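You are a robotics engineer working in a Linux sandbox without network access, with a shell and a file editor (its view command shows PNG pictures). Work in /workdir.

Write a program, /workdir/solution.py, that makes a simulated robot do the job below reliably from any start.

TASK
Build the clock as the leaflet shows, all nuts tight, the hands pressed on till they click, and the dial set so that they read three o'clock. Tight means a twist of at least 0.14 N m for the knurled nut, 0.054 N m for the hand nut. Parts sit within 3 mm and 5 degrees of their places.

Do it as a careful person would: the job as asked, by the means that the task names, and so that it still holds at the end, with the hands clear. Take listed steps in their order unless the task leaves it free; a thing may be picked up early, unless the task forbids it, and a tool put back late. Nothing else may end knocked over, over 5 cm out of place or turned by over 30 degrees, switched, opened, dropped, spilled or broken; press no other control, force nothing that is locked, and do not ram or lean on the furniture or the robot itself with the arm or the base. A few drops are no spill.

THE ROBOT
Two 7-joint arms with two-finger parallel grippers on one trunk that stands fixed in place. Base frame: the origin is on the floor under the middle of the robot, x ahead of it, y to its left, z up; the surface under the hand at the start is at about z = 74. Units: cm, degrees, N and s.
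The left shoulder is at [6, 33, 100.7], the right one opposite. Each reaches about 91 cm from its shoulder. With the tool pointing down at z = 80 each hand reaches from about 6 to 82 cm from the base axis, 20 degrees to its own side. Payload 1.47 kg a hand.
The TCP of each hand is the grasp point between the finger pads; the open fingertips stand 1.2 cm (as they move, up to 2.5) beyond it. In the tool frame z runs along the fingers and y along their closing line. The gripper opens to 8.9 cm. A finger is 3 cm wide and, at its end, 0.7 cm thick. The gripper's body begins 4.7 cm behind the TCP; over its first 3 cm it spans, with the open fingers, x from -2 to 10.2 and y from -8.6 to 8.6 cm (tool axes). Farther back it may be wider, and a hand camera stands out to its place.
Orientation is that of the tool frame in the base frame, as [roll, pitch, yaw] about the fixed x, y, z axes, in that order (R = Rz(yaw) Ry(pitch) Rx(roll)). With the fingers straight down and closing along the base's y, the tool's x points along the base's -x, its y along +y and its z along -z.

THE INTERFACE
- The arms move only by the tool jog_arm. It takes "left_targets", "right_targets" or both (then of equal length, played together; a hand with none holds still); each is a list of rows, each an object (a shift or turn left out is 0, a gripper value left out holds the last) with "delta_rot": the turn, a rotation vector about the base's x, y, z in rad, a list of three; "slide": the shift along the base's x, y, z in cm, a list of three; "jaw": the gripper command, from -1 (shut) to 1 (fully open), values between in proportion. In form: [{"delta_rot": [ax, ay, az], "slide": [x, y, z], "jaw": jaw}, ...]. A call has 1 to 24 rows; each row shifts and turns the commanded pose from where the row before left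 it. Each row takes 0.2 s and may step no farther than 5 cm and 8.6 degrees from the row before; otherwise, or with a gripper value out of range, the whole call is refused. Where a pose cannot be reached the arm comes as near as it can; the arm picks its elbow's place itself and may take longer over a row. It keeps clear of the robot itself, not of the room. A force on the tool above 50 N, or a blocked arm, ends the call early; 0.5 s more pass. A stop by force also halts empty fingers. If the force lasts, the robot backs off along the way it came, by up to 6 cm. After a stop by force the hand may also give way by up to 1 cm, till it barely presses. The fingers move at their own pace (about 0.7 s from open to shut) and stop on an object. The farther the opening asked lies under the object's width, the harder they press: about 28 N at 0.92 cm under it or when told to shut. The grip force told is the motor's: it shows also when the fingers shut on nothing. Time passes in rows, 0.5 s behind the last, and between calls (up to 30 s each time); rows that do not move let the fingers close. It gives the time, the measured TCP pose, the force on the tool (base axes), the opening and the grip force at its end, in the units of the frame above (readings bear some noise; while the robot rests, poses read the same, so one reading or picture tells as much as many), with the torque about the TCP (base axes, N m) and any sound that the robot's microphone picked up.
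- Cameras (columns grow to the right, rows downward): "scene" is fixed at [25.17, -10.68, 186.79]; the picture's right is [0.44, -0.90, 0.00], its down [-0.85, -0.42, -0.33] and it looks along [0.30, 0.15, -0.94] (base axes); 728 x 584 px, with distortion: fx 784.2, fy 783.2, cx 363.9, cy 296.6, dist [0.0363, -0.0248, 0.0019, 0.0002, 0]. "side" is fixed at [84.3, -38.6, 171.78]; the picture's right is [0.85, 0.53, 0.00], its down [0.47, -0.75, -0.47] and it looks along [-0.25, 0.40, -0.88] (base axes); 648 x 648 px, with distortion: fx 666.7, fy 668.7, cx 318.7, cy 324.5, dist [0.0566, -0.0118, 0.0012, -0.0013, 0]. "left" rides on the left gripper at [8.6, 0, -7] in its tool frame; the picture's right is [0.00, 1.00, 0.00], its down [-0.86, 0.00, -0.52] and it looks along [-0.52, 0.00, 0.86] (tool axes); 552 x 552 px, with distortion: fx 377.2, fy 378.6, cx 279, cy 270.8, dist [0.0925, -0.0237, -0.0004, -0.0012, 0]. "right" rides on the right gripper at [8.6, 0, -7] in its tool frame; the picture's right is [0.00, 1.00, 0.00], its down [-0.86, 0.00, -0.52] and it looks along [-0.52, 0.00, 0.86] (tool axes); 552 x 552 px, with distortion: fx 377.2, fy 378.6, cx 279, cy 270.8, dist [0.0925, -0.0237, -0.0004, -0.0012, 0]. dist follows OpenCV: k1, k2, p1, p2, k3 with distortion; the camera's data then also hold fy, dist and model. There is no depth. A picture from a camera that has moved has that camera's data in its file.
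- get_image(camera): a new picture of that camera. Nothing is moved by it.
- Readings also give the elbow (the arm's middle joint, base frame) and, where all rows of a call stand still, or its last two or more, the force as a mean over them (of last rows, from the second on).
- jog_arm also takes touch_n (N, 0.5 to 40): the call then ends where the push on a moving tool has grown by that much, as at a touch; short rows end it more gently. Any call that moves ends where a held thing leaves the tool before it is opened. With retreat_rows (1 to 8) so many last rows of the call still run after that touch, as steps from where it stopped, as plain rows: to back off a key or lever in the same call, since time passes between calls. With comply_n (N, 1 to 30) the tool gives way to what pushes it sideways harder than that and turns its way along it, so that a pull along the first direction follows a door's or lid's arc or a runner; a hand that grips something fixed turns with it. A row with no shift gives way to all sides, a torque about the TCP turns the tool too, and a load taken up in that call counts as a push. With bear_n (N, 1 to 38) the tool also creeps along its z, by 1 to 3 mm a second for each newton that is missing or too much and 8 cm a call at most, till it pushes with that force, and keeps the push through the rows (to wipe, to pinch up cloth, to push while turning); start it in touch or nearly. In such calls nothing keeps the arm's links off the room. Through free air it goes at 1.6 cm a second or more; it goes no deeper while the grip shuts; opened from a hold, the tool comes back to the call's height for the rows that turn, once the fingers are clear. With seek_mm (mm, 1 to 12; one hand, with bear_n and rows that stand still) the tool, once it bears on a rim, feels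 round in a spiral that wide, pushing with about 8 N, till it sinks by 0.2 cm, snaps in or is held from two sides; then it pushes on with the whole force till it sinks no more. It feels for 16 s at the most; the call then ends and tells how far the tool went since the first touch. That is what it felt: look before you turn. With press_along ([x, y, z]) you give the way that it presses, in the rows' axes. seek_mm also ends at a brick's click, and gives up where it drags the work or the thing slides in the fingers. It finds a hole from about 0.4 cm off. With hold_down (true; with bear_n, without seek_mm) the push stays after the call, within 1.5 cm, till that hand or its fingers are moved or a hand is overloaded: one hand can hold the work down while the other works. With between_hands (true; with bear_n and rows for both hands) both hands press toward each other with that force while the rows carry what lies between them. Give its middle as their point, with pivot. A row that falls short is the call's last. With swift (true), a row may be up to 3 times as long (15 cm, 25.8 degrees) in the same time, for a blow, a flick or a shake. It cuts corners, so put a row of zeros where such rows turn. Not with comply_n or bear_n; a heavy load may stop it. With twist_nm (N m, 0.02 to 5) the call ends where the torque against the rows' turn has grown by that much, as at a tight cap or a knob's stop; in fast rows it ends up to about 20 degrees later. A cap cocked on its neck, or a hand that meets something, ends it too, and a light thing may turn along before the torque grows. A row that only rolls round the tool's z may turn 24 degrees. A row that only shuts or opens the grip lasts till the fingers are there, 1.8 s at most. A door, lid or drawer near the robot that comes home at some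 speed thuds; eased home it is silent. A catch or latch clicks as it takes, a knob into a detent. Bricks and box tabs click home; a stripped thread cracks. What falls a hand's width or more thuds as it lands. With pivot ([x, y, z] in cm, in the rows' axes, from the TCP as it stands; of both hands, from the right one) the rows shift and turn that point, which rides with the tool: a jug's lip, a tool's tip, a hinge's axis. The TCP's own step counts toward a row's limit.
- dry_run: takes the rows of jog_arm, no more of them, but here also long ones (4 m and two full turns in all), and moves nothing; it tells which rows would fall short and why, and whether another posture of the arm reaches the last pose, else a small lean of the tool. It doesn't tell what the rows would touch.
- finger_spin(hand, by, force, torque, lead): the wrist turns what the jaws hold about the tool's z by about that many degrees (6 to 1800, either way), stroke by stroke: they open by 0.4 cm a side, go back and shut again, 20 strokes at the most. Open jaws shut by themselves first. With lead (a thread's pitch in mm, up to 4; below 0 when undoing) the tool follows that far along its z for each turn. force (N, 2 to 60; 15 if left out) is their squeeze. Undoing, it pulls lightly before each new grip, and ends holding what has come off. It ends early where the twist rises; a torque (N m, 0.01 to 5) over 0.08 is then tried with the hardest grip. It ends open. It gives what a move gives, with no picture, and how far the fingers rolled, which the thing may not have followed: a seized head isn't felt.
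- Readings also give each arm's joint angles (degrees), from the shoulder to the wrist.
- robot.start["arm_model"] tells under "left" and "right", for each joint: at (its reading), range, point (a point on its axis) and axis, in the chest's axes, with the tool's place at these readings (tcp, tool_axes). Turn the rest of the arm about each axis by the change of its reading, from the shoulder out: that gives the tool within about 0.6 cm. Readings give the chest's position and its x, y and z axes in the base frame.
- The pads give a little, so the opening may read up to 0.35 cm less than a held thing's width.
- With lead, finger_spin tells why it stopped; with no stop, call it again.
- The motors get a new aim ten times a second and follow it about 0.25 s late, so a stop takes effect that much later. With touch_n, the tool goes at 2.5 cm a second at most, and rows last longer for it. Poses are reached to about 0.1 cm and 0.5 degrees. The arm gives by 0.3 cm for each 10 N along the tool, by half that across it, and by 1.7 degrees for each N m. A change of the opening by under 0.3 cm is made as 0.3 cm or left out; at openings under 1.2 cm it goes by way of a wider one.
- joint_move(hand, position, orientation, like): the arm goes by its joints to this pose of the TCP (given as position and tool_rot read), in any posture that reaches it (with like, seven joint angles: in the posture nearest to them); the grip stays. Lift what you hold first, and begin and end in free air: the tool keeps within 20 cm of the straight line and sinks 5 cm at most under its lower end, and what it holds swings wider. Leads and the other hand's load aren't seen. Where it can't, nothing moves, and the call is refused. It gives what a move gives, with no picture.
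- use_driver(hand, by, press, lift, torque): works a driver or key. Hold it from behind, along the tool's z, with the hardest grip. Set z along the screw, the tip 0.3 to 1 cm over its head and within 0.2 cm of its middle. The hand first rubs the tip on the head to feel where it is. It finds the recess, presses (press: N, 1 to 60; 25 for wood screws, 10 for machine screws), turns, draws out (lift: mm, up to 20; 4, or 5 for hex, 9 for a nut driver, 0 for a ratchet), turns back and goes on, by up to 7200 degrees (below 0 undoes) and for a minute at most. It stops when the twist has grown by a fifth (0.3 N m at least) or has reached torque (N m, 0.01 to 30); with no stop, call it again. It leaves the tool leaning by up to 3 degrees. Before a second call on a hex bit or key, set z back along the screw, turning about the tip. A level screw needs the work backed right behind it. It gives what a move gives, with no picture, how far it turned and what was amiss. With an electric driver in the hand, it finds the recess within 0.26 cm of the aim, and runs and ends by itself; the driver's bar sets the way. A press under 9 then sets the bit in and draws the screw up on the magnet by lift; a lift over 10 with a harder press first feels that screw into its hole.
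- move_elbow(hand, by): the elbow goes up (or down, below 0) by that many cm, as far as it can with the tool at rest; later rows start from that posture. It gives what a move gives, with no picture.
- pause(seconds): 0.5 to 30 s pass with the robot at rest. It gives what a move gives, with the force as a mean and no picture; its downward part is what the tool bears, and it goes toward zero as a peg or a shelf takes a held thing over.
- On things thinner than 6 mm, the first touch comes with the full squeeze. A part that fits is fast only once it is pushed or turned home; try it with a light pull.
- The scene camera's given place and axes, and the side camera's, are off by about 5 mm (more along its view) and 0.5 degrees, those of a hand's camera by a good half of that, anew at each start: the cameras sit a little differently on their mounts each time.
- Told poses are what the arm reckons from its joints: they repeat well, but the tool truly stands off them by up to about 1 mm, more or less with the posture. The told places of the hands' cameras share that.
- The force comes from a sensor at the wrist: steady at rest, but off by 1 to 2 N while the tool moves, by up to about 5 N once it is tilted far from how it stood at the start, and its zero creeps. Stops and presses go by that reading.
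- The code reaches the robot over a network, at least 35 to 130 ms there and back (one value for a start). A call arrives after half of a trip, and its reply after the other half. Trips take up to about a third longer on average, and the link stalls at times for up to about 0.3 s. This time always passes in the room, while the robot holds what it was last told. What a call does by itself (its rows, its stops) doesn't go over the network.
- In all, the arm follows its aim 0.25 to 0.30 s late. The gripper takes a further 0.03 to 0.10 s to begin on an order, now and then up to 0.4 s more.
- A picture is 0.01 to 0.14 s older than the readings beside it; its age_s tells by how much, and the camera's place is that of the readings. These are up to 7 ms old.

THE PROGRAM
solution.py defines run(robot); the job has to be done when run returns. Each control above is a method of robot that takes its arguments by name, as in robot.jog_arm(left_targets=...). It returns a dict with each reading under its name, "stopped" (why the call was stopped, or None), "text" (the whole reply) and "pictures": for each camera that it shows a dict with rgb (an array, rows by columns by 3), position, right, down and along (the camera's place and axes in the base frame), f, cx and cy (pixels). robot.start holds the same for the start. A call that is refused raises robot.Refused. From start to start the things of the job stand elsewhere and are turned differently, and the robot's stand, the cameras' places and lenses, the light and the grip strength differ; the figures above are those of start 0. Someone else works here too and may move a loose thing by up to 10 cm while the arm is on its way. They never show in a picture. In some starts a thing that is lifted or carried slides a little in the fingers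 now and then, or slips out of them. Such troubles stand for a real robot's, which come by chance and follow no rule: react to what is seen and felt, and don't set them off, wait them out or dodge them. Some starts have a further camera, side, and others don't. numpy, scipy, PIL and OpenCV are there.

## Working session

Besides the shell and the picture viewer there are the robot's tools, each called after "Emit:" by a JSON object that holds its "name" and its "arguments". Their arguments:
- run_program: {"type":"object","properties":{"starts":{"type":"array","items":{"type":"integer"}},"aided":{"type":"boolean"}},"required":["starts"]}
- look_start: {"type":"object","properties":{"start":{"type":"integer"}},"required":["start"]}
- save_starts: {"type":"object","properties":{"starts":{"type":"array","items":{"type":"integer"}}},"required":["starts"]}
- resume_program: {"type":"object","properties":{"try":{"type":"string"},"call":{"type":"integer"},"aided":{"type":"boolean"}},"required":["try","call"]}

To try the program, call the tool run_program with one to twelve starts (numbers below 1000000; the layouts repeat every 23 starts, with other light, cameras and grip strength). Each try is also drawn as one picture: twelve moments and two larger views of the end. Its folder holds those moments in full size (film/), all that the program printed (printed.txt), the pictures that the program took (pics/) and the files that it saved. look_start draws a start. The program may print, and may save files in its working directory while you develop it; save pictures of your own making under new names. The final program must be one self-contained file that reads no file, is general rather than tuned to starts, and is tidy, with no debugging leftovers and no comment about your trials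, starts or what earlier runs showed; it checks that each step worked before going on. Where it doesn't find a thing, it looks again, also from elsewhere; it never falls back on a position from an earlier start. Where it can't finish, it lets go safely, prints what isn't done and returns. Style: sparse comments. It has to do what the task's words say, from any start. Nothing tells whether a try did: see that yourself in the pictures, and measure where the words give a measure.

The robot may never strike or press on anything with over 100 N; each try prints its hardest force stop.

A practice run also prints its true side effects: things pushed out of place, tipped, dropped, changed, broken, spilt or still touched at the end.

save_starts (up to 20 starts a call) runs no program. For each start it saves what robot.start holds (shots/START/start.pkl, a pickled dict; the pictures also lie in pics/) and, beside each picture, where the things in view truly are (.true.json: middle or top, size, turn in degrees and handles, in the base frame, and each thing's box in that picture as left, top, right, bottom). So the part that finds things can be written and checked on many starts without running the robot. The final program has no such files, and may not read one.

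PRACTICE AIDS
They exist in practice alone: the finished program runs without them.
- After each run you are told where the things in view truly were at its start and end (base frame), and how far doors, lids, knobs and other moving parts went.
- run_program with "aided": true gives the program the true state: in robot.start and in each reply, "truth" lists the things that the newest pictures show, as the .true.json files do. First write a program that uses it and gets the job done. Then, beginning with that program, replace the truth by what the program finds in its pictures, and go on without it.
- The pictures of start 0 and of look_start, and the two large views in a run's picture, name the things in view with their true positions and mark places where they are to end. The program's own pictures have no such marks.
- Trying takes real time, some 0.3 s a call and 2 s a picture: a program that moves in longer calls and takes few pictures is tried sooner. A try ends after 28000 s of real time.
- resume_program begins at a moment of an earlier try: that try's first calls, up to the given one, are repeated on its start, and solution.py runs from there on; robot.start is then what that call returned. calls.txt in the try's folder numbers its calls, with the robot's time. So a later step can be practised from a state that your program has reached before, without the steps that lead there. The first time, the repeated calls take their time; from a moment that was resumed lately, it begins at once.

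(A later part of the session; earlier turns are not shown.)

```bash
cd /workdir/dev; cat src/c_vision.py
```

```text
# ---------------------------------------------------------------- pictures

# Each material's run of (log R/G, log B/G), counted from the colour of the table's green top.
CHROMA = {GREEN: [(-0.1, -0.05), (0.07, 0.07)], STEEL: [(0.17, 0.28), (0.3, 0.06)],
          WOOD: [(0.35, -0.02), (0.45, -0.12)], BRASS: [(0.38, -0.38), (0.5, -0.58), (0.8, -0.9)],
          MAHOGANY: [(0.4, 0.16), (0.66, -0.06)], COPPER: [(0.6, -0.2), (0.9, -0.38)],
          BLUE: [(-0.02, 0.48), (-0.15, 0.95)]}
CAMERA = frame((8.63, 0, -7.01)) @ turn(Y, -31.13) @ turn(Z, 90)


def colour_table():
    cells = grid(np.arange(256), np.arange(256)) / 80 - 1.6
    runs = [np.vstack([np.linspace(a, b, 12) for a, b in zip(run, run[1:])]) for run in CHROMA.values()]
    gaps = np.stack([np.min([np.sum((cells - c) ** 2, 1) for c in run], 0) for run in runs], -1)
    likeness = np.exp(-(gaps - gaps.min(1, keepdims=True)) / (2 * 0.085 ** 2))
    return (255 * likeness / likeness.sum(1, keepdims=True)).astype(np.uint8).reshape(256, 256, -1)


COLOURS = colour_table()


def table_colour(pictures):
    logs = np.log(np.vstack([p["rgb"][:330:5, ::5].reshape(-1, 3) for p in pictures]) + 8.0)
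    chroma = logs[:, ::2] - logs[:, 1:2]
    green = chroma[(chroma[:, 0] < -0.03) & (chroma[:, 1] < 0)]
    return np.median(green, 0) if len(green) else np.zeros(2)


def slopes(image):
    image = cv2.GaussianBlur(image, (0, 0), 0.7)
    return cv2.Sobel(image, cv2.CV_32F, 1, 0) / 8, cv2.Sobel(image, cv2.CV_32F, 0, 1) / 8


def packed(*layers):
    return np.clip(np.dstack(layers) * 127 + 128.5, 1, 255).astype(np.uint8)


def told_camera(picture):
    left, _, right = np.linalg.svd(np.array([picture[k] for k in ("right", "down", "along")], float).T)
    return frame(picture["position"], left @ right)


class View:
    """An undistorted hand camera picture with its material and edge maps at several scales."""

    def __init__(self, picture, mount, green, opening, side=None):
        self.lens = np.array([[picture["f"], 0, picture["cx"]],
                              [0, picture.get("fy", picture["f"]), picture["cy"]], [0, 0, 1]], float)
        self.size = picture["rgb"].shape[1::-1]
        where = cv2.initUndistortRectifyMap(self.lens, np.array(picture.get("dist", np.zeros(5)), float),
                                            None, self.lens, self.size, cv2.CV_32FC1)
        self.rgb = cv2.remap(np.ascontiguousarray(picture["rgb"]), *where, cv2.INTER_CUBIC,
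                             borderMode=cv2.BORDER_REPLICATE)
        self.tool = told_camera(picture) @ inverse(CAMERA)
        self.pose = self.tool @ mount
        self.matrix = self.lens @ inverse(self.pose)[:3]
        self.green, self.side, self.levels = green, side, {}
        self.clear = np.zeros(self.rgb.shape[:2], np.uint8)
        self.clear[3:-3, 3:-3] = 255
        self.clear[(np.min(where, 0) < 2) | (where[0] > self.size[0] - 3) | (where[1] > self.size[1] - 3)] = 0
        if opening is not None:
            self.clear = self.without(apply(self.tool, corners_of(np.vstack([finger_boxes(opening), PALM_BOX])))).clear

    def pixels(self, points):
        image = np.asarray(points) @ self.matrix[:, :3].T + self.matrix[:, 3]
        return image[..., :2] / np.maximum(image[..., 2:], 0.5)

    def without(self, clouds):
        """The same picture with the outlines of these clouds left out."""
        hidden = np.zeros_like(self.clear)
        for cloud in clouds:
            cv2.fillConvexPoly(hidden, cv2.convexHull(np.clip(self.pixels(cloud), -3000, 3000).astype(np.int32)), 255)
        part = copy(self)
        part.clear, part.levels = self.clear & ~cv2.dilate(hidden, np.ones((5, 5), np.uint8)), {}
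        return part

    def window(self, point, radius):
        """The part of the picture round a point, or None if that is out of sight."""
        outline = self.pixels(point + spokes(12) @ self.pose[:3, :3].T * radius)
        low = np.clip(outline.min(0) - 12, 0, self.size).astype(int)
        high = np.clip(outline.max(0) + 12, 0, self.size).astype(int)
        if (high - low).min() < 32:
            return None
        part = copy(self)
        part.rgb, part.clear = (image[low[1]:high[1], low[0]:high[0]] for image in (self.rgb, self.clear))
        part.matrix = self.matrix - np.outer([*low, 0], self.matrix[2])
        part.size, part.levels = tuple(high - low), {}
        return part

    def level_for(self, point, grain):
        scale = self.lens[0, 0] / np.linalg.norm(self.pose[:3, 3] - point)
        return int(np.clip(round(np.log2(grain * scale)), 0, 4))

    def materials(self, level):
        logs = np.log(cv2.GaussianBlur(self.rgb.astype(np.float32), (0, 0), 0.6) + 8)
        cell = np.clip((logs[..., ::2] - logs[..., 1:2] - self.green + 1.6) * 80 + 0.5, 0, 255).astype(np.uint8)
        shares = COLOURS[cell[..., 0], cell[..., 1]]
        glare = np.clip((self.rgb[..., 1] - 205.0) * 10, 0, 255).astype(np.uint8)
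        for metal in (STEEL, BRASS, COPPER):
            shares[..., metal] = np.maximum(shares[..., metal], glare)
        for _ in range(level):
            shares = cv2.pyrDown(shares)
        return shares

    def maps(self, level):
        """Edge directions with the clear mask, and the stacked slopes of all materials."""
        if level not in self.levels:
            image, clear = self.rgb.astype(np.float32), self.clear
            for _ in range(level):
                image, clear = cv2.pyrDown(image), cv2.pyrDown(clear)
            dx, dy = slopes(np.sqrt(image + 4))
            xx, yy, xy = (dx * dx).sum(2), (dy * dy).sum(2), (dx * dy).sum(2)
            energy = 0.5 * (xx + yy) + cv2.GaussianBlur(xx + yy, (0, 0), 2.0) + 0.12
            edges = packed((xx - yy) / energy, 2 * xy / energy, (clear > 160) * 1.0)
            shares = self.materials(level)
            layers = [packed(*slopes(shares[..., i] * np.float32(3.2 / 255))) for i in range(DARK)]
            dx, dy = slopes(np.log(image.max(2) + 8) * -4.5)
            length = np.maximum(1, 0.6 + 0.4 * np.hypot(dx, dy) * 1.6)
            self.levels[level] = edges, np.vstack(layers + [packed(dx / length, dy / length)]), shares
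        return self.levels[level]

    def indices(self, points, level):
        last = (np.array(self.size) - 1) // 2 ** level
        return np.clip(np.round(self.pixels(points) / 2 ** level), 0, last).astype(int).T

    def shares_at(self, points, level):
        """The materials that show at these points, and whether each point is in sight."""
        edges, _, shares = self.maps(level)
        u, v = self.indices(points, level)
        return shares[v, u] / 255, edges[v, u, 2] > 128

    def colours_at(self, points):
        u, v = self.indices(points, 0)
        return self.rgb[v, u][self.clear[v, u] > 0]


def agreement(shape, poses, views, grain, rough=False):
    """How well the shape's edges lie on like edges of the pictures: about 0 to 1 for each pose."""
    samples = shape.few_edges if rough else shape.edges
    faces, others = samples[:, 6:9].T, samples[:, 9:12].T
    middles = poses[:, :3, :3] @ shape.middle + poses[:, :3, 3]
    total, weight = np.zeros((2, len(poses)))
    for view in views:
        half = np.array(view.size) / 2
        seen = np.flatnonzero((np.abs(view.pixels(middles) - half) < half + 25 * shape.radius - 20).all(1))
        if not len(seen):
            continue
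        level = view.level_for(middles[seen].mean(0), grain)
        edges, atlas, _ = view.maps(level)
        for part in np.array_split(seen, len(seen) * len(samples) // 60000 + 1):
            eye = np.einsum("ni,nij->nj", view.pose[:3, 3] - poses[part, :3, 3], poses[part, :3, :3])
            front = eye.astype(np.float32) @ faces > (faces * samples[:, :3].T).sum(0)
            shows = front ^ (eye.astype(np.float32) @ others > (others * samples[:, :3].T).sum(0))
            used = shows.any(0)
            if not used.any():
                continue
            rows, front, shows = samples[used].T, front[:, used], shows[:, used]
            camera = (view.matrix @ poses[part]).astype(np.float32)
            image, along = camera[:, :, :3] @ rows[:3] + camera[:, :, 3:], camera[:, :, :3] @ rows[3:6]
            depth = np.maximum(image[:, 2], 0.5)
            u, v = image[:, 0] / depth, image[:, 1] / depth
            du, dv = along[:, 0] - u * along[:, 2], along[:, 1] - v * along[:, 2]
            length = np.hypot(du, dv) + 1e-3
            du, dv, u, v = du / length, dv / length, u / 2 ** level, v / 2 ** level
            edge = cv2.remap(edges, u, v, cv2.INTER_LINEAR, borderValue=(128, 128, 128)) - np.float32(128)
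            slope = cv2.remap(atlas, u, v + rows[12] * len(edges), cv2.INTER_LINEAR) - np.float32(128)
            across = edge[..., 0] * (dv * dv - du * du) - edge[..., 1] * 2 * du * dv
            inward = (slope[..., 0] * dv - slope[..., 1] * du) * np.where(front, np.float32(1), np.float32(-1))
            count = shows * (edge[..., 2] > 100) * rows[13] * np.minimum(1, length / view.lens[0, 0])
            total[part] += (count * (inward + rows[14] * (across - inward))).sum(1) / 127
            weight[part] += count.sum(1)
    return total / (weight + 0.25)


def fit(shape, pose, views, spread, grains, axes=None, top=None, trust=0.003, rounds=8, count=64):
    """Climbs to the best pose nearby by repeated sampling, from coarse to fine.

    spread tells how far the pose may be off along and about the axes (cm, degrees); 0 holds
    that freedom. With top, the shape's lowest point stays at that height.
    """
    axes = frame(apply(pose, shape.middle)) if axes is None else axes
    spread = np.array(spread, float)
    free = np.flatnonzero(spread)

    def poses_for(draws):
        steps = np.zeros((len(draws), 6))
        steps[:, free] = draws * spread[free]
        moves = np.tile(np.eye(4), (len(steps), 1, 1))
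        moves[:, :3, :3] = Rotation.from_rotvec(np.radians(steps[:, 3:])).as_matrix()
        moves[:, :3, 3] = steps[:, :3]
        poses = axes @ moves @ (inverse(axes) @ pose)
        if top is not None:
            poses[:, 2, 3] = top - (poses[:, 2, :3] @ shape.hull.T).min(1)
        return poses

    rng = np.random.default_rng(0)
    mean, cover = np.zeros(len(free)), np.eye(len(free))
    unit = np.repeat([1, 57 / max(shape.radius, 1.0)], 3)[free] / spread[free]
    for grain in grains:
        cover = cover + np.diag(np.minimum(0.5, 0.7 * grain * unit) ** 2)
        for _ in range(rounds):
            draws = mean + rng.standard_normal((count, len(free))) @ np.linalg.cholesky(cover).T
            draws[0] = mean
            scores = agreement(shape, poses_for(draws), views, grain) - trust * (draws ** 2).sum(1)
            best = draws[np.argsort(-scores)[:count // 7]]
            cover = 0.3 * cover + 0.7 * (best - mean).T @ (best - mean) / len(best) + 1e-8 * np.eye(len(free))
            mean = best.mean(0)
    poses = poses_for(mean[None])
    return poses[0], float(agreement(shape, poses, views, grains[-1])[0])


def slide_between(shape, in_hand, before, after):
    """How far a held part has sunk in the fingers between two pictures, and how alike it looks in them."""
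    samples = shape.edges[shape.edges[:, 8] >= 0]
    eye = apply(inverse(before.tool @ in_hand), before.pose[:3, 3]) - samples[:, :3]
    samples = samples[((eye * samples[:, 6:9]).sum(1) > 0) ^ ((eye * samples[:, 9:12]).sum(1) > 0)]
    points, weights = apply(in_hand, samples[:, :3]), np.where(samples[:, 12] == DARK, 3, 1) * samples[:, 13]
    around = grid(np.arange(-3, 4), np.arange(-3, 4))

    def pattern(view, sunk):
        where = view.pixels(apply(view.tool, points) - sunk * Z)[:, None] + around
        edges = cv2.remap(view.maps(0)[0], where.astype(np.float32), None, cv2.INTER_LINEAR) / 127 - 1.008
        return edges[..., :2] * (edges[..., 2:] > 0.8) * np.sqrt(weights)[:, None, None]

    reference, slides = pattern(before, 0), np.arange(-0.2, 1.2, 0.025)
    likeness = [np.sum(reference * now) / np.sqrt(np.sum(reference ** 2) * np.sum(now ** 2) + 1e-6)
                for now in (pattern(after, sunk) for sunk in slides)]
    return float(slides[np.argmax(likeness)]), float(max(likeness))


def camera_mount(pictures, green):
    """Where the camera truly sits on its hand, from the outline of the open fingers."""
    blend = dict(pictures[0], rgb=np.mean([p["rgb"] for p in pictures], 0).astype(np.uint8))
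    view = View(blend, CAMERA, green, None)
    shape, axes = open_fingers(), view.tool @ CAMERA
    tool = fit(shape, view.tool, [view], (0.3, 0.3, 0.6, 0, 0, 0), (0.5, 0.25, 0.12), axes, rounds=9, count=128)[0]
    axes = tool @ frame(rotation=CAMERA[:3, :3])
    tool, score = fit(shape, tool, [view], (0.1, 0.1, 0.1, 0.3, 0.3, 0.4), (0.06, 0.03), axes,
                      trust=0.001, rounds=20, count=128)
    return inverse(tool) @ view.pose, score
```

```bash
cd /workdir/dev; cat src/d_find.py src/e_arm.py
```

```text
# ---------------------------------------------------------------- finding things

BOARD_TOP, REST_TOP = TABLE + 1.0, TABLE + 1.4
LARGE = ("plinth", "board", "front plate", "chapter ring")
HUBS = ("barrel", "centre wheel", "copper wheel", "escape wheel", "anchor")
LIKELY = 0.22
CELL_XS, CELL_YS = np.arange(26.0, 100), np.arange(-66.0, 70)
CELLS = grid(CELL_XS, CELL_YS)


@dataclass(eq=False)
class Thing:
    kind: str
    pose: np.ndarray
    score: float = 1.0

    @property
    def shape(self):
        return SHAPES[self.kind]

    @property
    def middle(self):
        return apply(self.pose, self.shape.middle)

    def credit(self):
        """The score, less for an attitude in which things seldom lie."""
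        return self.score - np.interp(tilt(self.pose), (20, 90, 150), (0, 0.02, 0.1))

    def cloud(self):
        return apply(self.pose, self.shape.cloud)

    def covers(self, cells, margin=0.0):
        """Which table cells lie under the thing's outline."""
        hull = ConvexHull(self.cloud()[:, :2]).equations
        return (cells @ hull[:, :2].T + hull[:, 2]).max(1) < margin


def cells_near(point):
    return CELLS[np.linalg.norm(CELLS - point[:2], axis=1) < 13]


def resting_attitudes(shape):
    """The ways in which the shape can lie on a flat top, other than upright."""
    ups = -ConvexHull(shape.cloud).equations[:, :3]
    if not shape.period:
        ups = np.c_[np.hypot(ups[:, 0], ups[:, 1]), np.zeros(len(ups)), ups[:, 2]]
    steady = []
    for up in ups[(np.abs(ups[:, 2]) if shape.reversible else ups[:, 2]) < 0.97]:
        if any(up @ other > np.cos(np.radians(25)) for other in steady):
            continue
        heights = (shape.cloud - shape.middle) @ up
        support = (shape.cloud - shape.middle - np.outer(heights, up))[heights < heights.min() + 0.04]
        outward = spokes(24) @ Rotation.align_vectors([Z], [up])[0].as_matrix()
        if np.ptp(support, axis=0).max() > 0.8 and (support @ outward.T).max(0).min() > -0.2:
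            steady.append(up)
    return [frame(rotation=Rotation.align_vectors([Z], [up])[0].as_matrix()) for up in steady]


def laid(shape, attitude, yaws):
    """Poses at these yaws with the shape's middle over the origin and its lowest point at height 0."""
    x, y, _ = apply(attitude, shape.middle)
    rest = shift(-x, -y, -apply(attitude, shape.cloud)[:, 2].min()) @ attitude
    return np.array([turn(Z, yaw) @ rest for yaw in yaws])


def material_share(views, points, colour, grain):
    total, count = np.zeros(len(points)), np.zeros(len(points))
    for view in views:
        shares, seen = view.shares_at(points, view.level_for(points.mean(0), grain))
        total += shares[:, colour] * seen
        count += seen
    return total / np.maximum(count, 1)


def best_yaw(shape, pose, views, yaws, grain):
    poses = np.array([pose @ turn(Z, yaw) for yaw in yaws])
    return poses[agreement(shape, poses, views, grain).argmax()]


def dial_yaw(pose, views):
    """Turns the ring's pose till the holes match and its y axis points at the red twelve."""
    shape = SHAPES["chapter ring"]
    pose = best_yaw(shape, pose, windows(shape, pose, views), np.arange(0, 180, 1.0), 0.12)
    numeral = np.pad(grid(span(-0.5, 0.5, 0.1), span(4.1, 4.9, 0.1)), ((0, 0), (0, 1)), constant_values=0.3)

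    def redness(candidate):
        colours = np.log(np.vstack([view.colours_at(apply(candidate, numeral)) for view in views]) + 8.0)
        return np.mean(colours[:, 0] - colours[:, 1]) if len(colours) else -np.inf

    return max((pose, pose @ turn(Z, 180)), key=redness)


def windows(shape, pose, views):
    """The thing's surroundings in the pictures of the one hand that sees it best: two hands disagree a little."""
    radius = np.linalg.norm(shape.cloud - shape.middle, axis=1).max() + 1.0
    parts = [part for view in views if (part := view.window(apply(pose, shape.middle), radius))]
    sides = [[part for part in parts if part.side == side] for side in ("left", "right")]
    return max(sides, key=lambda side: sum(np.count_nonzero(part.clear) for part in side))


def grains_for(kind, pose, views, slack):
    scale = max(v.lens[0, 0] / np.linalg.norm(v.pose[:3, 3] - pose[:3, 3]) for v in views)
    finest = max(0.1 if kind in HUBS[:4] else 0.05, 0.75 / scale)
    coarsest = max(2 * finest, SHAPES[kind].grain * min(1.0, 1.5 * slack))
    return [grain for grain in (0.7, 0.4, 0.2, 0.1, 0.05) if finest <= grain <= coarsest]


def tops_under(kind, point, large):
    """The heights on which a thing at this place may be resting."""
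    tops = [TABLE, REST_TOP] if kind in LARGE[2:] else [TABLE]
    for thing in large:
        if thing.kind == "board" and kind not in LARGE[:2]:
            margin = max(1.0, SHAPES[kind].radius)
            if thing.covers(point[None, :2], -margin)[0]:
                return [BOARD_TOP]
            if thing.covers(point[None, :2], 0.7)[0]:
                tops.append(BOARD_TOP)
    return tops


def settle(kind, pose, views, tops, slack=1.0):
    """The best fit near a rough pose, resting on one of the tops; level if the pictures allow that."""
    shape = SHAPES[kind]
    views = windows(shape, pose, views)
    if not views:
        return Thing(kind, pose, 0.0)
    grains, reach = grains_for(kind, pose, views, slack), 1.5 * shape.grain * slack
    spin = np.degrees(reach / shape.radius) if shape.period else 0
    leaning, level, benefit = [], [], 0.08 if kind == "bell" else 0.02 + 0.04 / shape.radius
    for top in tops:
        if kind not in LARGE[:2]:
            axes = frame(apply(pose, shape.middle), pose[:3, :3])
            along = reach * np.hypot(pose[0, :3], pose[1, :3]).round(1)
            spread = (*along, 9 * slack, 9 * slack, spin if tilt(pose) < 30 or not spin else 15 * slack)
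            leaning.append(Thing(kind, *fit(shape, pose, views, spread, grains, axes, top, 0.002)))
        if tilt(pose) < 20:
            upright = frame(apply(pose, shape.middle)) @ turn(Z, heading(pose)) @ frame(-shape.middle)
            level.append(Thing(kind, *fit(shape, upright, views, (reach, reach, 0, 0, 0, spin), grains, top=top)))
    return max(level + leaning, key=lambda thing: thing.score + benefit * (thing in level))


def flipped(shape, pose):
    """The pose end for end, with the wheel where it was."""
    return pose @ shift(z=shape.middle[2] - 0.15) @ turn(Y, 180) @ shift(z=0.15 - shape.middle[2])


def identify(kind, pose, views, tops):
    """Fits a rough pose, trying the turns that a rough search may have confused."""
    shape = SHAPES[kind]
    if kind == "plinth":
        pose = best_yaw(shape, settle(kind, pose, views, tops).pose, views, (0, 180), 0.2)
        return settle(kind, pose, views, tops, 0.2)
    if kind == "chapter ring":
        return settle(kind, dial_yaw(settle(kind, pose, views, tops).pose, views), views, tops, 0.3)
    poses = [pose, flipped(shape, pose)] if 30 < tilt(pose) < 150 and kind in HUBS else [pose]
    if shape.period and kind not in LARGE:
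        poses = [best_yaw(shape, p, views, range(0, 360, 3), shape.grain) for p in poses]
    return max((settle(kind, p, views, tops) for p in poses), key=Thing.credit)


def search(kind, views, large, cells=CELLS, toppled=False, keep=3):
    """The likeliest poses of a kind of thing over these cells, beside or on the large things; best first."""
    shape = SHAPES[kind]
    if toppled:
        attitudes = np.vstack([laid(shape, a, range(0, 360, 18)) for a in resting_attitudes(shape)])
    else:
        step = 360 if kind == "chapter ring" else 130 * shape.grain / shape.radius if kind in LARGE else 15
        attitudes = laid(shape, np.eye(4), np.arange(0, shape.period or 1, step))
    lift = np.mean(attitudes[:, 2, :3] @ shape.middle + attitudes[:, 2, 3])
    probes = spokes(6) * {"chapter ring": 4.7, "plinth": 5, "board": 6, "front plate": 1.8}.get(kind, 0.7)
    feet = footholds(kind, large, cells)
    if len(feet):
        share = material_share(views, (feet[:, None] + probes + lift * Z).reshape(-1, 3), shape.colour, 0.5)
        feet = feet[share.reshape(-1, 6).mean(1) > (0.5 if kind in LARGE else 0.08)]
    if not len(feet):
        return []
    count = round(0.65 / shape.grain)
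    within = (np.arange(count) + 0.5) / count - 0.5
    feet = (feet[:, None] + np.c_[grid(within, within), np.zeros(count ** 2)]).reshape(-1, 3)
    scores = np.zeros((len(feet), len(attitudes)))
    for part in np.array_split(np.arange(len(feet)), scores.size // 20000 + 1):
        poses = np.repeat(attitudes[None], len(part), 0)
        poses[:, :, :3, 3] += feet[part, None]
        scores[part] = agreement(shape, poses.reshape(-1, 4, 4), views, shape.grain, True).reshape(len(part), -1)
    found, peaks = [], scores.max(1)
    while len(found) < keep and peaks.max() > max(0.1, 0.4 * scores.max()):
        i = peaks.argmax()
        peaks[np.linalg.norm(feet - feet[i], axis=1) < 1.3 + 0.2 * shape.radius] = 0
        pose = frame(feet[i]) @ attitudes[scores[i].argmax()]
        found.append(identify(kind, pose, views, tops_under(kind, feet[i], large)))
    return sorted(found, key=Thing.credit, reverse=True)


def footholds(kind, large, cells):
    """Where a kind of thing may rest: on the table or the board, but not under another large thing."""
    for thing in large:
        if thing.kind not in ("board", kind):
            cells = cells[~thing.covers(cells, -0.7)]
    heights = np.full(len(cells), TABLE + 0.7 if kind in LARGE[2:] else TABLE)
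    for thing in large:
        if thing.kind == "board" != kind:
            heights[thing.covers(cells)] = BOARD_TOP
    return np.c_[cells, heights]


def assign(kinds, candidates):
    """One candidate for each kind, no two at one spot, with the best sum of scores."""
    spots = []
    for thing in sorted(candidates, key=Thing.credit, reverse=True):
        near = [spot for spot in spots if np.linalg.norm((spot[0].middle - thing.middle)[:2])
                < (1.4 if max(tilt(thing.pose), tilt(spot[0].pose)) < 30 else 2.4)]
        if near:
            near[0].append(thing)
        else:
            spots.append([thing])
    best = [[next((t for t in spot if t.kind == kind), None) for spot in spots] for kind in kinds]
    gains = np.array([[max(0, t.credit() - LIKELY) ** 2 if t else 0 for t in row] for row in best])
    pairs = zip(*linear_sum_assignment(gains.reshape(len(kinds), len(spots)), maximize=True))
    return [best[row][column] for row, column in pairs if gains[row, column] > 0]


def take_stock(kinds, views):
    """The plinth, the board and those of the listed parts that the pictures show."""
    large = []
    for kind in LARGE:
        if kind in LARGE[:2] or kind in kinds:
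            found = search(kind, views, large, keep=2)
            large += [thing for thing in found[:1] if thing.score > 0.3]
    ground = Ground(views, large)
    # Small parts lie among bare or known cells; what looks like one on a box or on print does not.
    crowded = (ground.heights > 0).reshape(len(CELL_XS), -1).astype(np.float32)
    cells = CELLS[(ground.heights < 5) & (cv2.blur(crowded, (9, 9)).ravel() < 0.6)]
    small = [kind for kind in kinds if kind not in LARGE]
    candidates = [thing for kind in dict.fromkeys(small)
                  for thing in search(kind, views, large, cells, keep=3 + small.count(kind))]
    sure = [thing for thing in assign(small, candidates) if thing.score > 0.42]
    for thing in sure:
        cells = cells[cKDTree(thing.cloud()[:, :2]).query(cells)[0] > 0.9]
    for kind in dict.fromkeys(small):
        if sum(thing.kind == kind for thing in sure) < small.count(kind):
            candidates += search(kind, views, large, cells, toppled=True)
    return large + assign(small, candidates)


class Ground:
    """Which table cells are bare, and how high it stands on those that no known thing explains."""

    def __init__(self, views, things):
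        cells = grid(*(np.arange(axis[0], axis[-1] + 1, 0.5) for axis in (CELL_XS, CELL_YS)))
        floor = np.c_[cells, np.full(len(cells), TABLE + 0.3)]
        known = np.vstack([thing.cloud() for thing in things] + [np.zeros((0, 3))])
        sighted, bare, strange, blue = np.zeros((4, len(cells)), bool)
        for view in views:
            shares, seen = view.shares_at(floor, 1)
            explained = np.zeros(view.rgb.shape[:2], np.uint8)
            explained[tuple(view.indices(known, 0)[::-1])] = 1
            explained = cv2.dilate(explained, np.ones((11, 11), np.uint8))
            sighted |= seen
            bare |= seen & (shares[:, GREEN] > 0.5)
            strange |= seen & (explained[tuple(view.indices(floor, 0)[::-1])] == 0)
            blue |= seen & (shares[:, BLUE] > 0.5)
        size = 2 * len(CELL_XS), 2 * len(CELL_YS)
        taken = cv2.morphologyEx((strange & ~bare).reshape(size).astype(np.uint8), cv2.MORPH_OPEN, np.ones((2, 2)))
        # Blue patches are taken to be a box that goes on out of sight, other bulky ones a leaning card.
        box = cv2.morphologyEx(taken * blue.reshape(size), cv2.MORPH_OPEN, np.ones((6, 6)))
        for _ in range(12):
            box = cv2.dilate(box, np.ones((3, 3))) * ~bare.reshape(size) * (taken | ~sighted.reshape(size))
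        taken |= box
        bulky = cv2.morphologyEx(taken, cv2.MORPH_OPEN, np.ones((15, 15))) | box
        run = np.zeros(size)
        for row in range(1, len(run)):
            run[row] = (run[row - 1] + 0.5) * bulky[row]
        heights = np.where(box, 11, np.clip(1.8 * run, REST_TOP - TABLE, 27)) * taken
        self.heights, self.bare = heights[::2, ::2].ravel(), bare.reshape(size)[::2, ::2].ravel()
        low = (taken > bulky).ravel()
        tops = np.c_[CELLS, TABLE + self.heights][bulky[::2, ::2].ravel() > 0]
        posts = tops[(tops[:, :2] % 2 == 0).all(1)]
        sides = [posts[posts[:, 2] > z] * (X + Y) + z * Z for z in TABLE + np.arange(2, 26, 3)]
        self.cloud = np.vstack([np.c_[cells[low], np.full(low.sum(), REST_TOP)], tops, *sides])


# ---------------------------------------------------------------- the arms

CRUISE = 97.0


class Setback(Exception):
    """A step went wrong in a way that a new look and a new try may mend."""


class Arm:
    """One arm: its reach, its moves, its gripper and its camera."""

    def __init__(self, robot, side):
        self.robot, self.side, self.reply = robot, side, robot.start
        model = robot.start["arm_model"][side]
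        chest = frame(robot.start["chest position"], np.array(robot.start["chest axes"]).T)
        self.zero, self.limits = np.radians(model["at"]), np.radians(model["range"])
        self.points, axes = apply(chest, model["point"]), np.array(model["axis"]) @ chest[:3, :3].T
        self.axes = axes / np.linalg.norm(axes, axis=1, keepdims=True)
        self.tool = chest @ frame(model["tcp"], np.array(model["tool_axes"]).T)
        self.shoulder = self.points[1, :2]
        self.home = self.lookout(42, 43 if side == "left" else -47)
        self.pose = self.measured()
        self.mount, self.green, self.held = None, None, None

    @staticmethod
    def lookout(x, y, z=110):
        """The pose that has the camera at this place, looking straight down."""
        pose = aimed(0, 31)
        return frame(np.array([x, y, z]) - apply(pose, CAMERA[:3, 3])) @ pose

    def chain(self, angles):
        """For rows of joint angles: the tool's poses, and each joint's point and axis."""
        links, points, axes = np.tile(np.eye(4), (len(angles), 1, 1)), [], []
        for point, axis, change in zip(self.points, self.axes, (angles - self.zero).T):
            points.append(links[:, :3, :3] @ point + links[:, :3, 3])
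            axes.append(links[:, :3, :3] @ axis)
            joint = np.tile(np.eye(4), (len(angles), 1, 1))
            joint[:, :3, :3] = Rotation.from_rotvec(np.outer(change, axis)).as_matrix()
            joint[:, :3, 3] = point - joint[:, :3, :3] @ point
            links = links @ joint
        return links @ self.tool, np.stack(points, 1), np.stack(axes, 1)

    def reach(self, poses):
        """For each pose: whether it is reached with the elbow straight up, the joint angles, and the wrist."""
        poses, moving = np.array(poses), [0, 1, 3, 4, 5]
        angles = np.tile([0, 0.2, 0, 1.7, 0, 1.2, 0], (len(poses), 1))
        x, y = (poses[:, :2, 3] - self.shoulder).T
        angles[:, 0] = np.arctan2(y, x) * np.sign(self.axes[0, 2])
        for _ in range(30):
            tools, points, axes = self.chain(angles)
            along, axes, levers = tools[:, None, :3, 2], axes[:, moving], tools[:, None, :3, 3] - points[:, moving]
            error = np.c_[(poses - tools)[:, :3, 3] / 30, (poses - tools)[:, :3, 2]]
            if np.abs(error).max() < 1e-4:
                break
            slope = np.concatenate([np.cross(axes, levers) / 30, np.cross(axes, along)], 2)
            step = np.linalg.solve(slope @ slope.transpose(0, 2, 1) + 3e-4 * np.eye(5), slope @ error[..., None])[..., 0]
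            angles[:, moving] += step / np.maximum(1, np.abs(step).max(1, keepdims=True) / 0.4)
        roll = tools[:, :3, :3].transpose(0, 2, 1) @ poses[:, :3, :3]
        angles[:, 6] = np.arctan2(roll[:, 1, 0], roll[:, 0, 0]) * np.sign(self.axes[6] @ self.tool[:3, 2])
        within = ((angles > self.limits[:, 0] + 0.1) & (angles < self.limits[:, 1] - 0.1)).all(1)
        return within & (np.abs(error).max(1) < 1e-3) & (angles[:, 3] > 0.5), np.degrees(angles), points[:, 4]

    def first_reached(self, poses):
        return next((pose for pose, reached in zip(poses, self.reach(poses)[0]) if reached), None)

    def read(self, name):
        return self.reply[f"{self.side}_{name}"]

    def measured(self):
        return frame(self.read("position"), Rotation.from_euler("xyz", self.read("tool_rot"), degrees=True).as_matrix())

    def command(self, control, aim=None, **arguments):
        """Makes a call and tells why it stopped, if it did. A pose that was reached is known better than it reads."""
        try:
            self.reply = getattr(self.robot, control)(**arguments)
        except self.robot.Refused as refusal:
            raise Setback(f"the {self.side} arm refused a move: {refusal}") from None
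        self.pose = self.measured()
        if aim is not None and apart(aim, self.pose) < 0.2 and np.linalg.norm(rotation_between(aim, self.pose)) < 0.012:
            self.pose = aim
        return self.reply["stopped"]

    def jog(self, rows, aim=None, **options):
        for first in range(0, len(rows), 24):
            if stopped := self.command("jog_arm", aim, **{f"{self.side}_targets": rows[first:first + 24]}, **options):
                return stopped
        return None

    def glide(self, *poses, step=3.0, opening=None, **options):
        """Goes straight through the poses, easing in and out, and tells why it stopped, if it did."""
        rows, last = [], self.pose
        for pose in poses:
            slide, spin = pose[:3, 3] - last[:3, 3], rotation_between(last, pose)
            count = int(1.4 * max(np.linalg.norm(slide) / step, np.degrees(np.linalg.norm(spin)) / 8)) + 1
            shares = np.sin(np.pi * (np.arange(count) + 1) / (count + 1)) ** 0.5
            rows += [{"slide": (slide * s).tolist(), "delta_rot": (spin * s).tolist()} for s in shares / shares.sum()]
            last = pose
        if opening is not None:
            rows[0]["jaw"] = jaw(opening)
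        return self.jog(rows + [{}], last, **options)

    def go(self, *poses, **options):
        if stopped := self.glide(*poses, **options):
            raise Setback(f"the {self.side} arm did not get through: {stopped}")

    def way_up(self, pose):
        """Two poses: straight up from this one as far as the arm goes, then at cruising height."""
        rises = np.arange(CRUISE - pose[2, 3], 0, -1.5)
        high = self.first_reached([shift(z=rise) @ pose for rise in (*rises, 0)])
        inward = self.shoulder - pose[:2, 3]
        distance = np.linalg.norm(inward)
        over = self.first_reached([shift(*inward * max(0, 1 - limit / distance), max(0, CRUISE - pose[2, 3])) @ pose
                                   for limit in range(64, 30, -4)])
        return [pose if high is None else high] + ([] if over is None else [over])

    def rise(self):
        way = self.way_up(self.pose)
        if apart(way[-1], self.pose) > 1.5:
            self.go(*way)

    def swing(self, pose):
        reached, angles, _ = self.reach([pose])
        if not reached[0]:
            raise Setback(f"the {self.side} arm cannot reach a pose")
        orientation = Rotation.from_matrix(pose[:3, :3]).as_euler("xyz", degrees=True)
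        if stopped := self.command("joint_move", pose, hand=self.side, position=pose[:3, 3].tolist(),
                                   orientation=orientation.tolist(), like=angles[0].tolist()):
            raise Setback(f"the {self.side} arm did not get through: {stopped}")

    def travel(self, pose, **options):
        """Goes to a pose by way of the cruising height."""
        self.rise()
        way = self.way_up(pose)
        self.swing(way[-1])
        self.go(*way[-2::-1], pose, **options)

    def park(self):
        if apart(self.pose, self.home) > 1:
            self.rise()
            self.swing(self.home)

    def grip(self, opening):
        self.jog([{"jaw": jaw(opening)}], self.pose)
        return self.read("opening")

    def picture(self):
        return self.robot.get_image(camera=self.side)["pictures"][self.side]

    def view(self, picture):
        return View(picture, self.mount, self.green, self.read("opening"), self.side)

    def look(self):
        view = self.view(self.picture())
        self.pose = view.tool
        return view


def jaw(opening):
    return float(np.clip(2 * opening / OPEN - 1, -1, 1))
```

```bash
cd /workdir/dev; cat src/f_plan.py
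```

```text
# ---------------------------------------------------------------- grasps

@dataclass
class Grip:
    """Where the fingers take a part: on a band of its round wall, from low to high above its foot."""
    width: float
    low: float
    high: float
    steepest: float = 0     # the lean of the tool with which the part may still be fitted
    facing: float = None    # the side of the part that should be turned to the camera
    offset: float = 0       # from the part's axis, along the closing line

    @property
    def opening(self):
        return self.width + 1.5


GRIPS = {
    "barrel": Grip(1.2, 2.7, 4.2, 10), "centre wheel": Grip(1.2, 2.7, 4.2, 10),
    "copper wheel": Grip(1.2, 2.8, 4.2, 10), "escape wheel": Grip(1.2, 3.15, 4.2, 10),
    "anchor": Grip(1.2, 3.15, 4.2, 10, facing=-90), "front plate": Grip(1.4, 0.6, 1.7, 10, facing=90),
    "knurled nut": Grip(2.17, 0.25, 1.2), "hand nut": Grip(1.65, 0.25, 1.05), "bell": Grip(4.74, 0.1, 0.5, 10),
    "chapter ring": Grip(2.59, -0.4, 0.3, 30, offset=4.52),
    "hour hand": Grip(1.42, 0.35, 1.0, facing=0), "minute hand": Grip(1.42, 0.35, 1.0, facing=90),
}
PITCHES = (0, 10, -10, 20, -20, 30, -30, 40, -40, 50, -50, 60, 70, 78)
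LOOK_BACK, LIFT = 11.0, 4.0


def grasps(thing):
    """The tool's poses in the part's frame, with their pitch against its axis and a small cost for each."""
    grip, shape = GRIPS[thing.kind], thing.shape
    low = max(grip.low, TABLE + 0.06 - thing.pose[2, 3]) if tilt(thing.pose) < 5 else grip.low
    uphill = np.degrees(np.arctan2(thing.pose[2, 1], thing.pose[2, 0])) if tilt(thing.pose) > 25 else 0
    poses, pitches, costs = [], [], []
    for pitch in PITCHES:
        # The finger's lowest corner stays at the band's foot, and the pad still covers the band's upper half.
        angle, band = np.radians(abs(pitch)), 0.65 * (grip.high - low)
        behind = min(1.58, band * (np.cos(angle) - 0.55) / np.sin(angle)) if pitch else 0
        side = np.sign(pitch)
        finger = shift(-side * behind, 0, low) @ aimed(0, pitch) @ shift(side * 1.58, 0, -tip(grip.width))
        for azimuth in uphill + np.arange(0, 360, 15):
            away = 0 if grip.facing is None else abs(wrap(azimuth - grip.facing, shape.period)) / shape.period
            for offset in {grip.offset, -grip.offset}:
                poses.append(turn(Z, azimuth) @ shift(y=offset) @ finger)
                pitches.append(pitch)
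                costs.append(1.5 * away)
    return np.array(poses), np.array(pitches), np.array(costs)


def clearance(tool, wrist, closed, opened, cloud):
    """How near the gripper comes to the cloud or the table while it goes in and shuts; below 0.1 is too near."""
    fingers = np.stack([finger_boxes(closed)[:4, 0], finger_boxes(opened)[:4, 1]], 1)
    fingers[0, 1, 2] = tip(closed)
    boxes = np.vstack([fingers, BODY_BOXES + [[-0.6], [0.6]]])
    lowest = apply(tool, corners_of(np.vstack([boxes, boxes * [1, -1, 1]])))[..., 2].min()
    if lowest < TABLE + 0.03 or wrist[2] < TABLE + 7.5:
        return 0.0
    cloud = cloud[cloud[:, 2] > lowest - 0.07]
    if (np.sum((cloud - wrist) ** 2, 1) < 7 ** 2).any():
        return 0.0
    points = apply(inverse(tool), cloud)
    points[:, 1] = np.abs(points[:, 1])
    points = points[(points < (13, 8.5, 4)).all(1) & (points[:, 0] > -8)]
    outside = np.maximum(np.maximum(boxes[:, :1] - points, points - boxes[:, 1:]), 0)
    return float(np.sqrt(np.min(np.sum(outside ** 2, 2), initial=2.25)))


def tool_costs(arm, other, tools, beside, closed, opened, cloud):
    """How awkward each tool pose is; infinite unless it and the poses beside it are reached and free."""
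    reached, angles, wrists = arm.reach(np.vstack([tools, *beside]))
    reached = reached.reshape(-1, len(tools)).all(0)
    reached &= np.linalg.norm(tools[:, :2, 3] - other.home[:2, 3], axis=1) > 23
    elbows = angles[:, 3].reshape(-1, len(tools)).min(0)
    costs = np.full(len(tools), np.inf)
    for i in np.flatnonzero(reached):
        gap = clearance(tools[i], wrists[i], closed, opened, cloud)
        if gap > 0.1:
            costs[i] = 4 * (1 - gap / 1.5) ** 3 + (angles[i, 6] / 160) ** 4 + max(0, 50 - elbows[i]) / 20
    return costs
```

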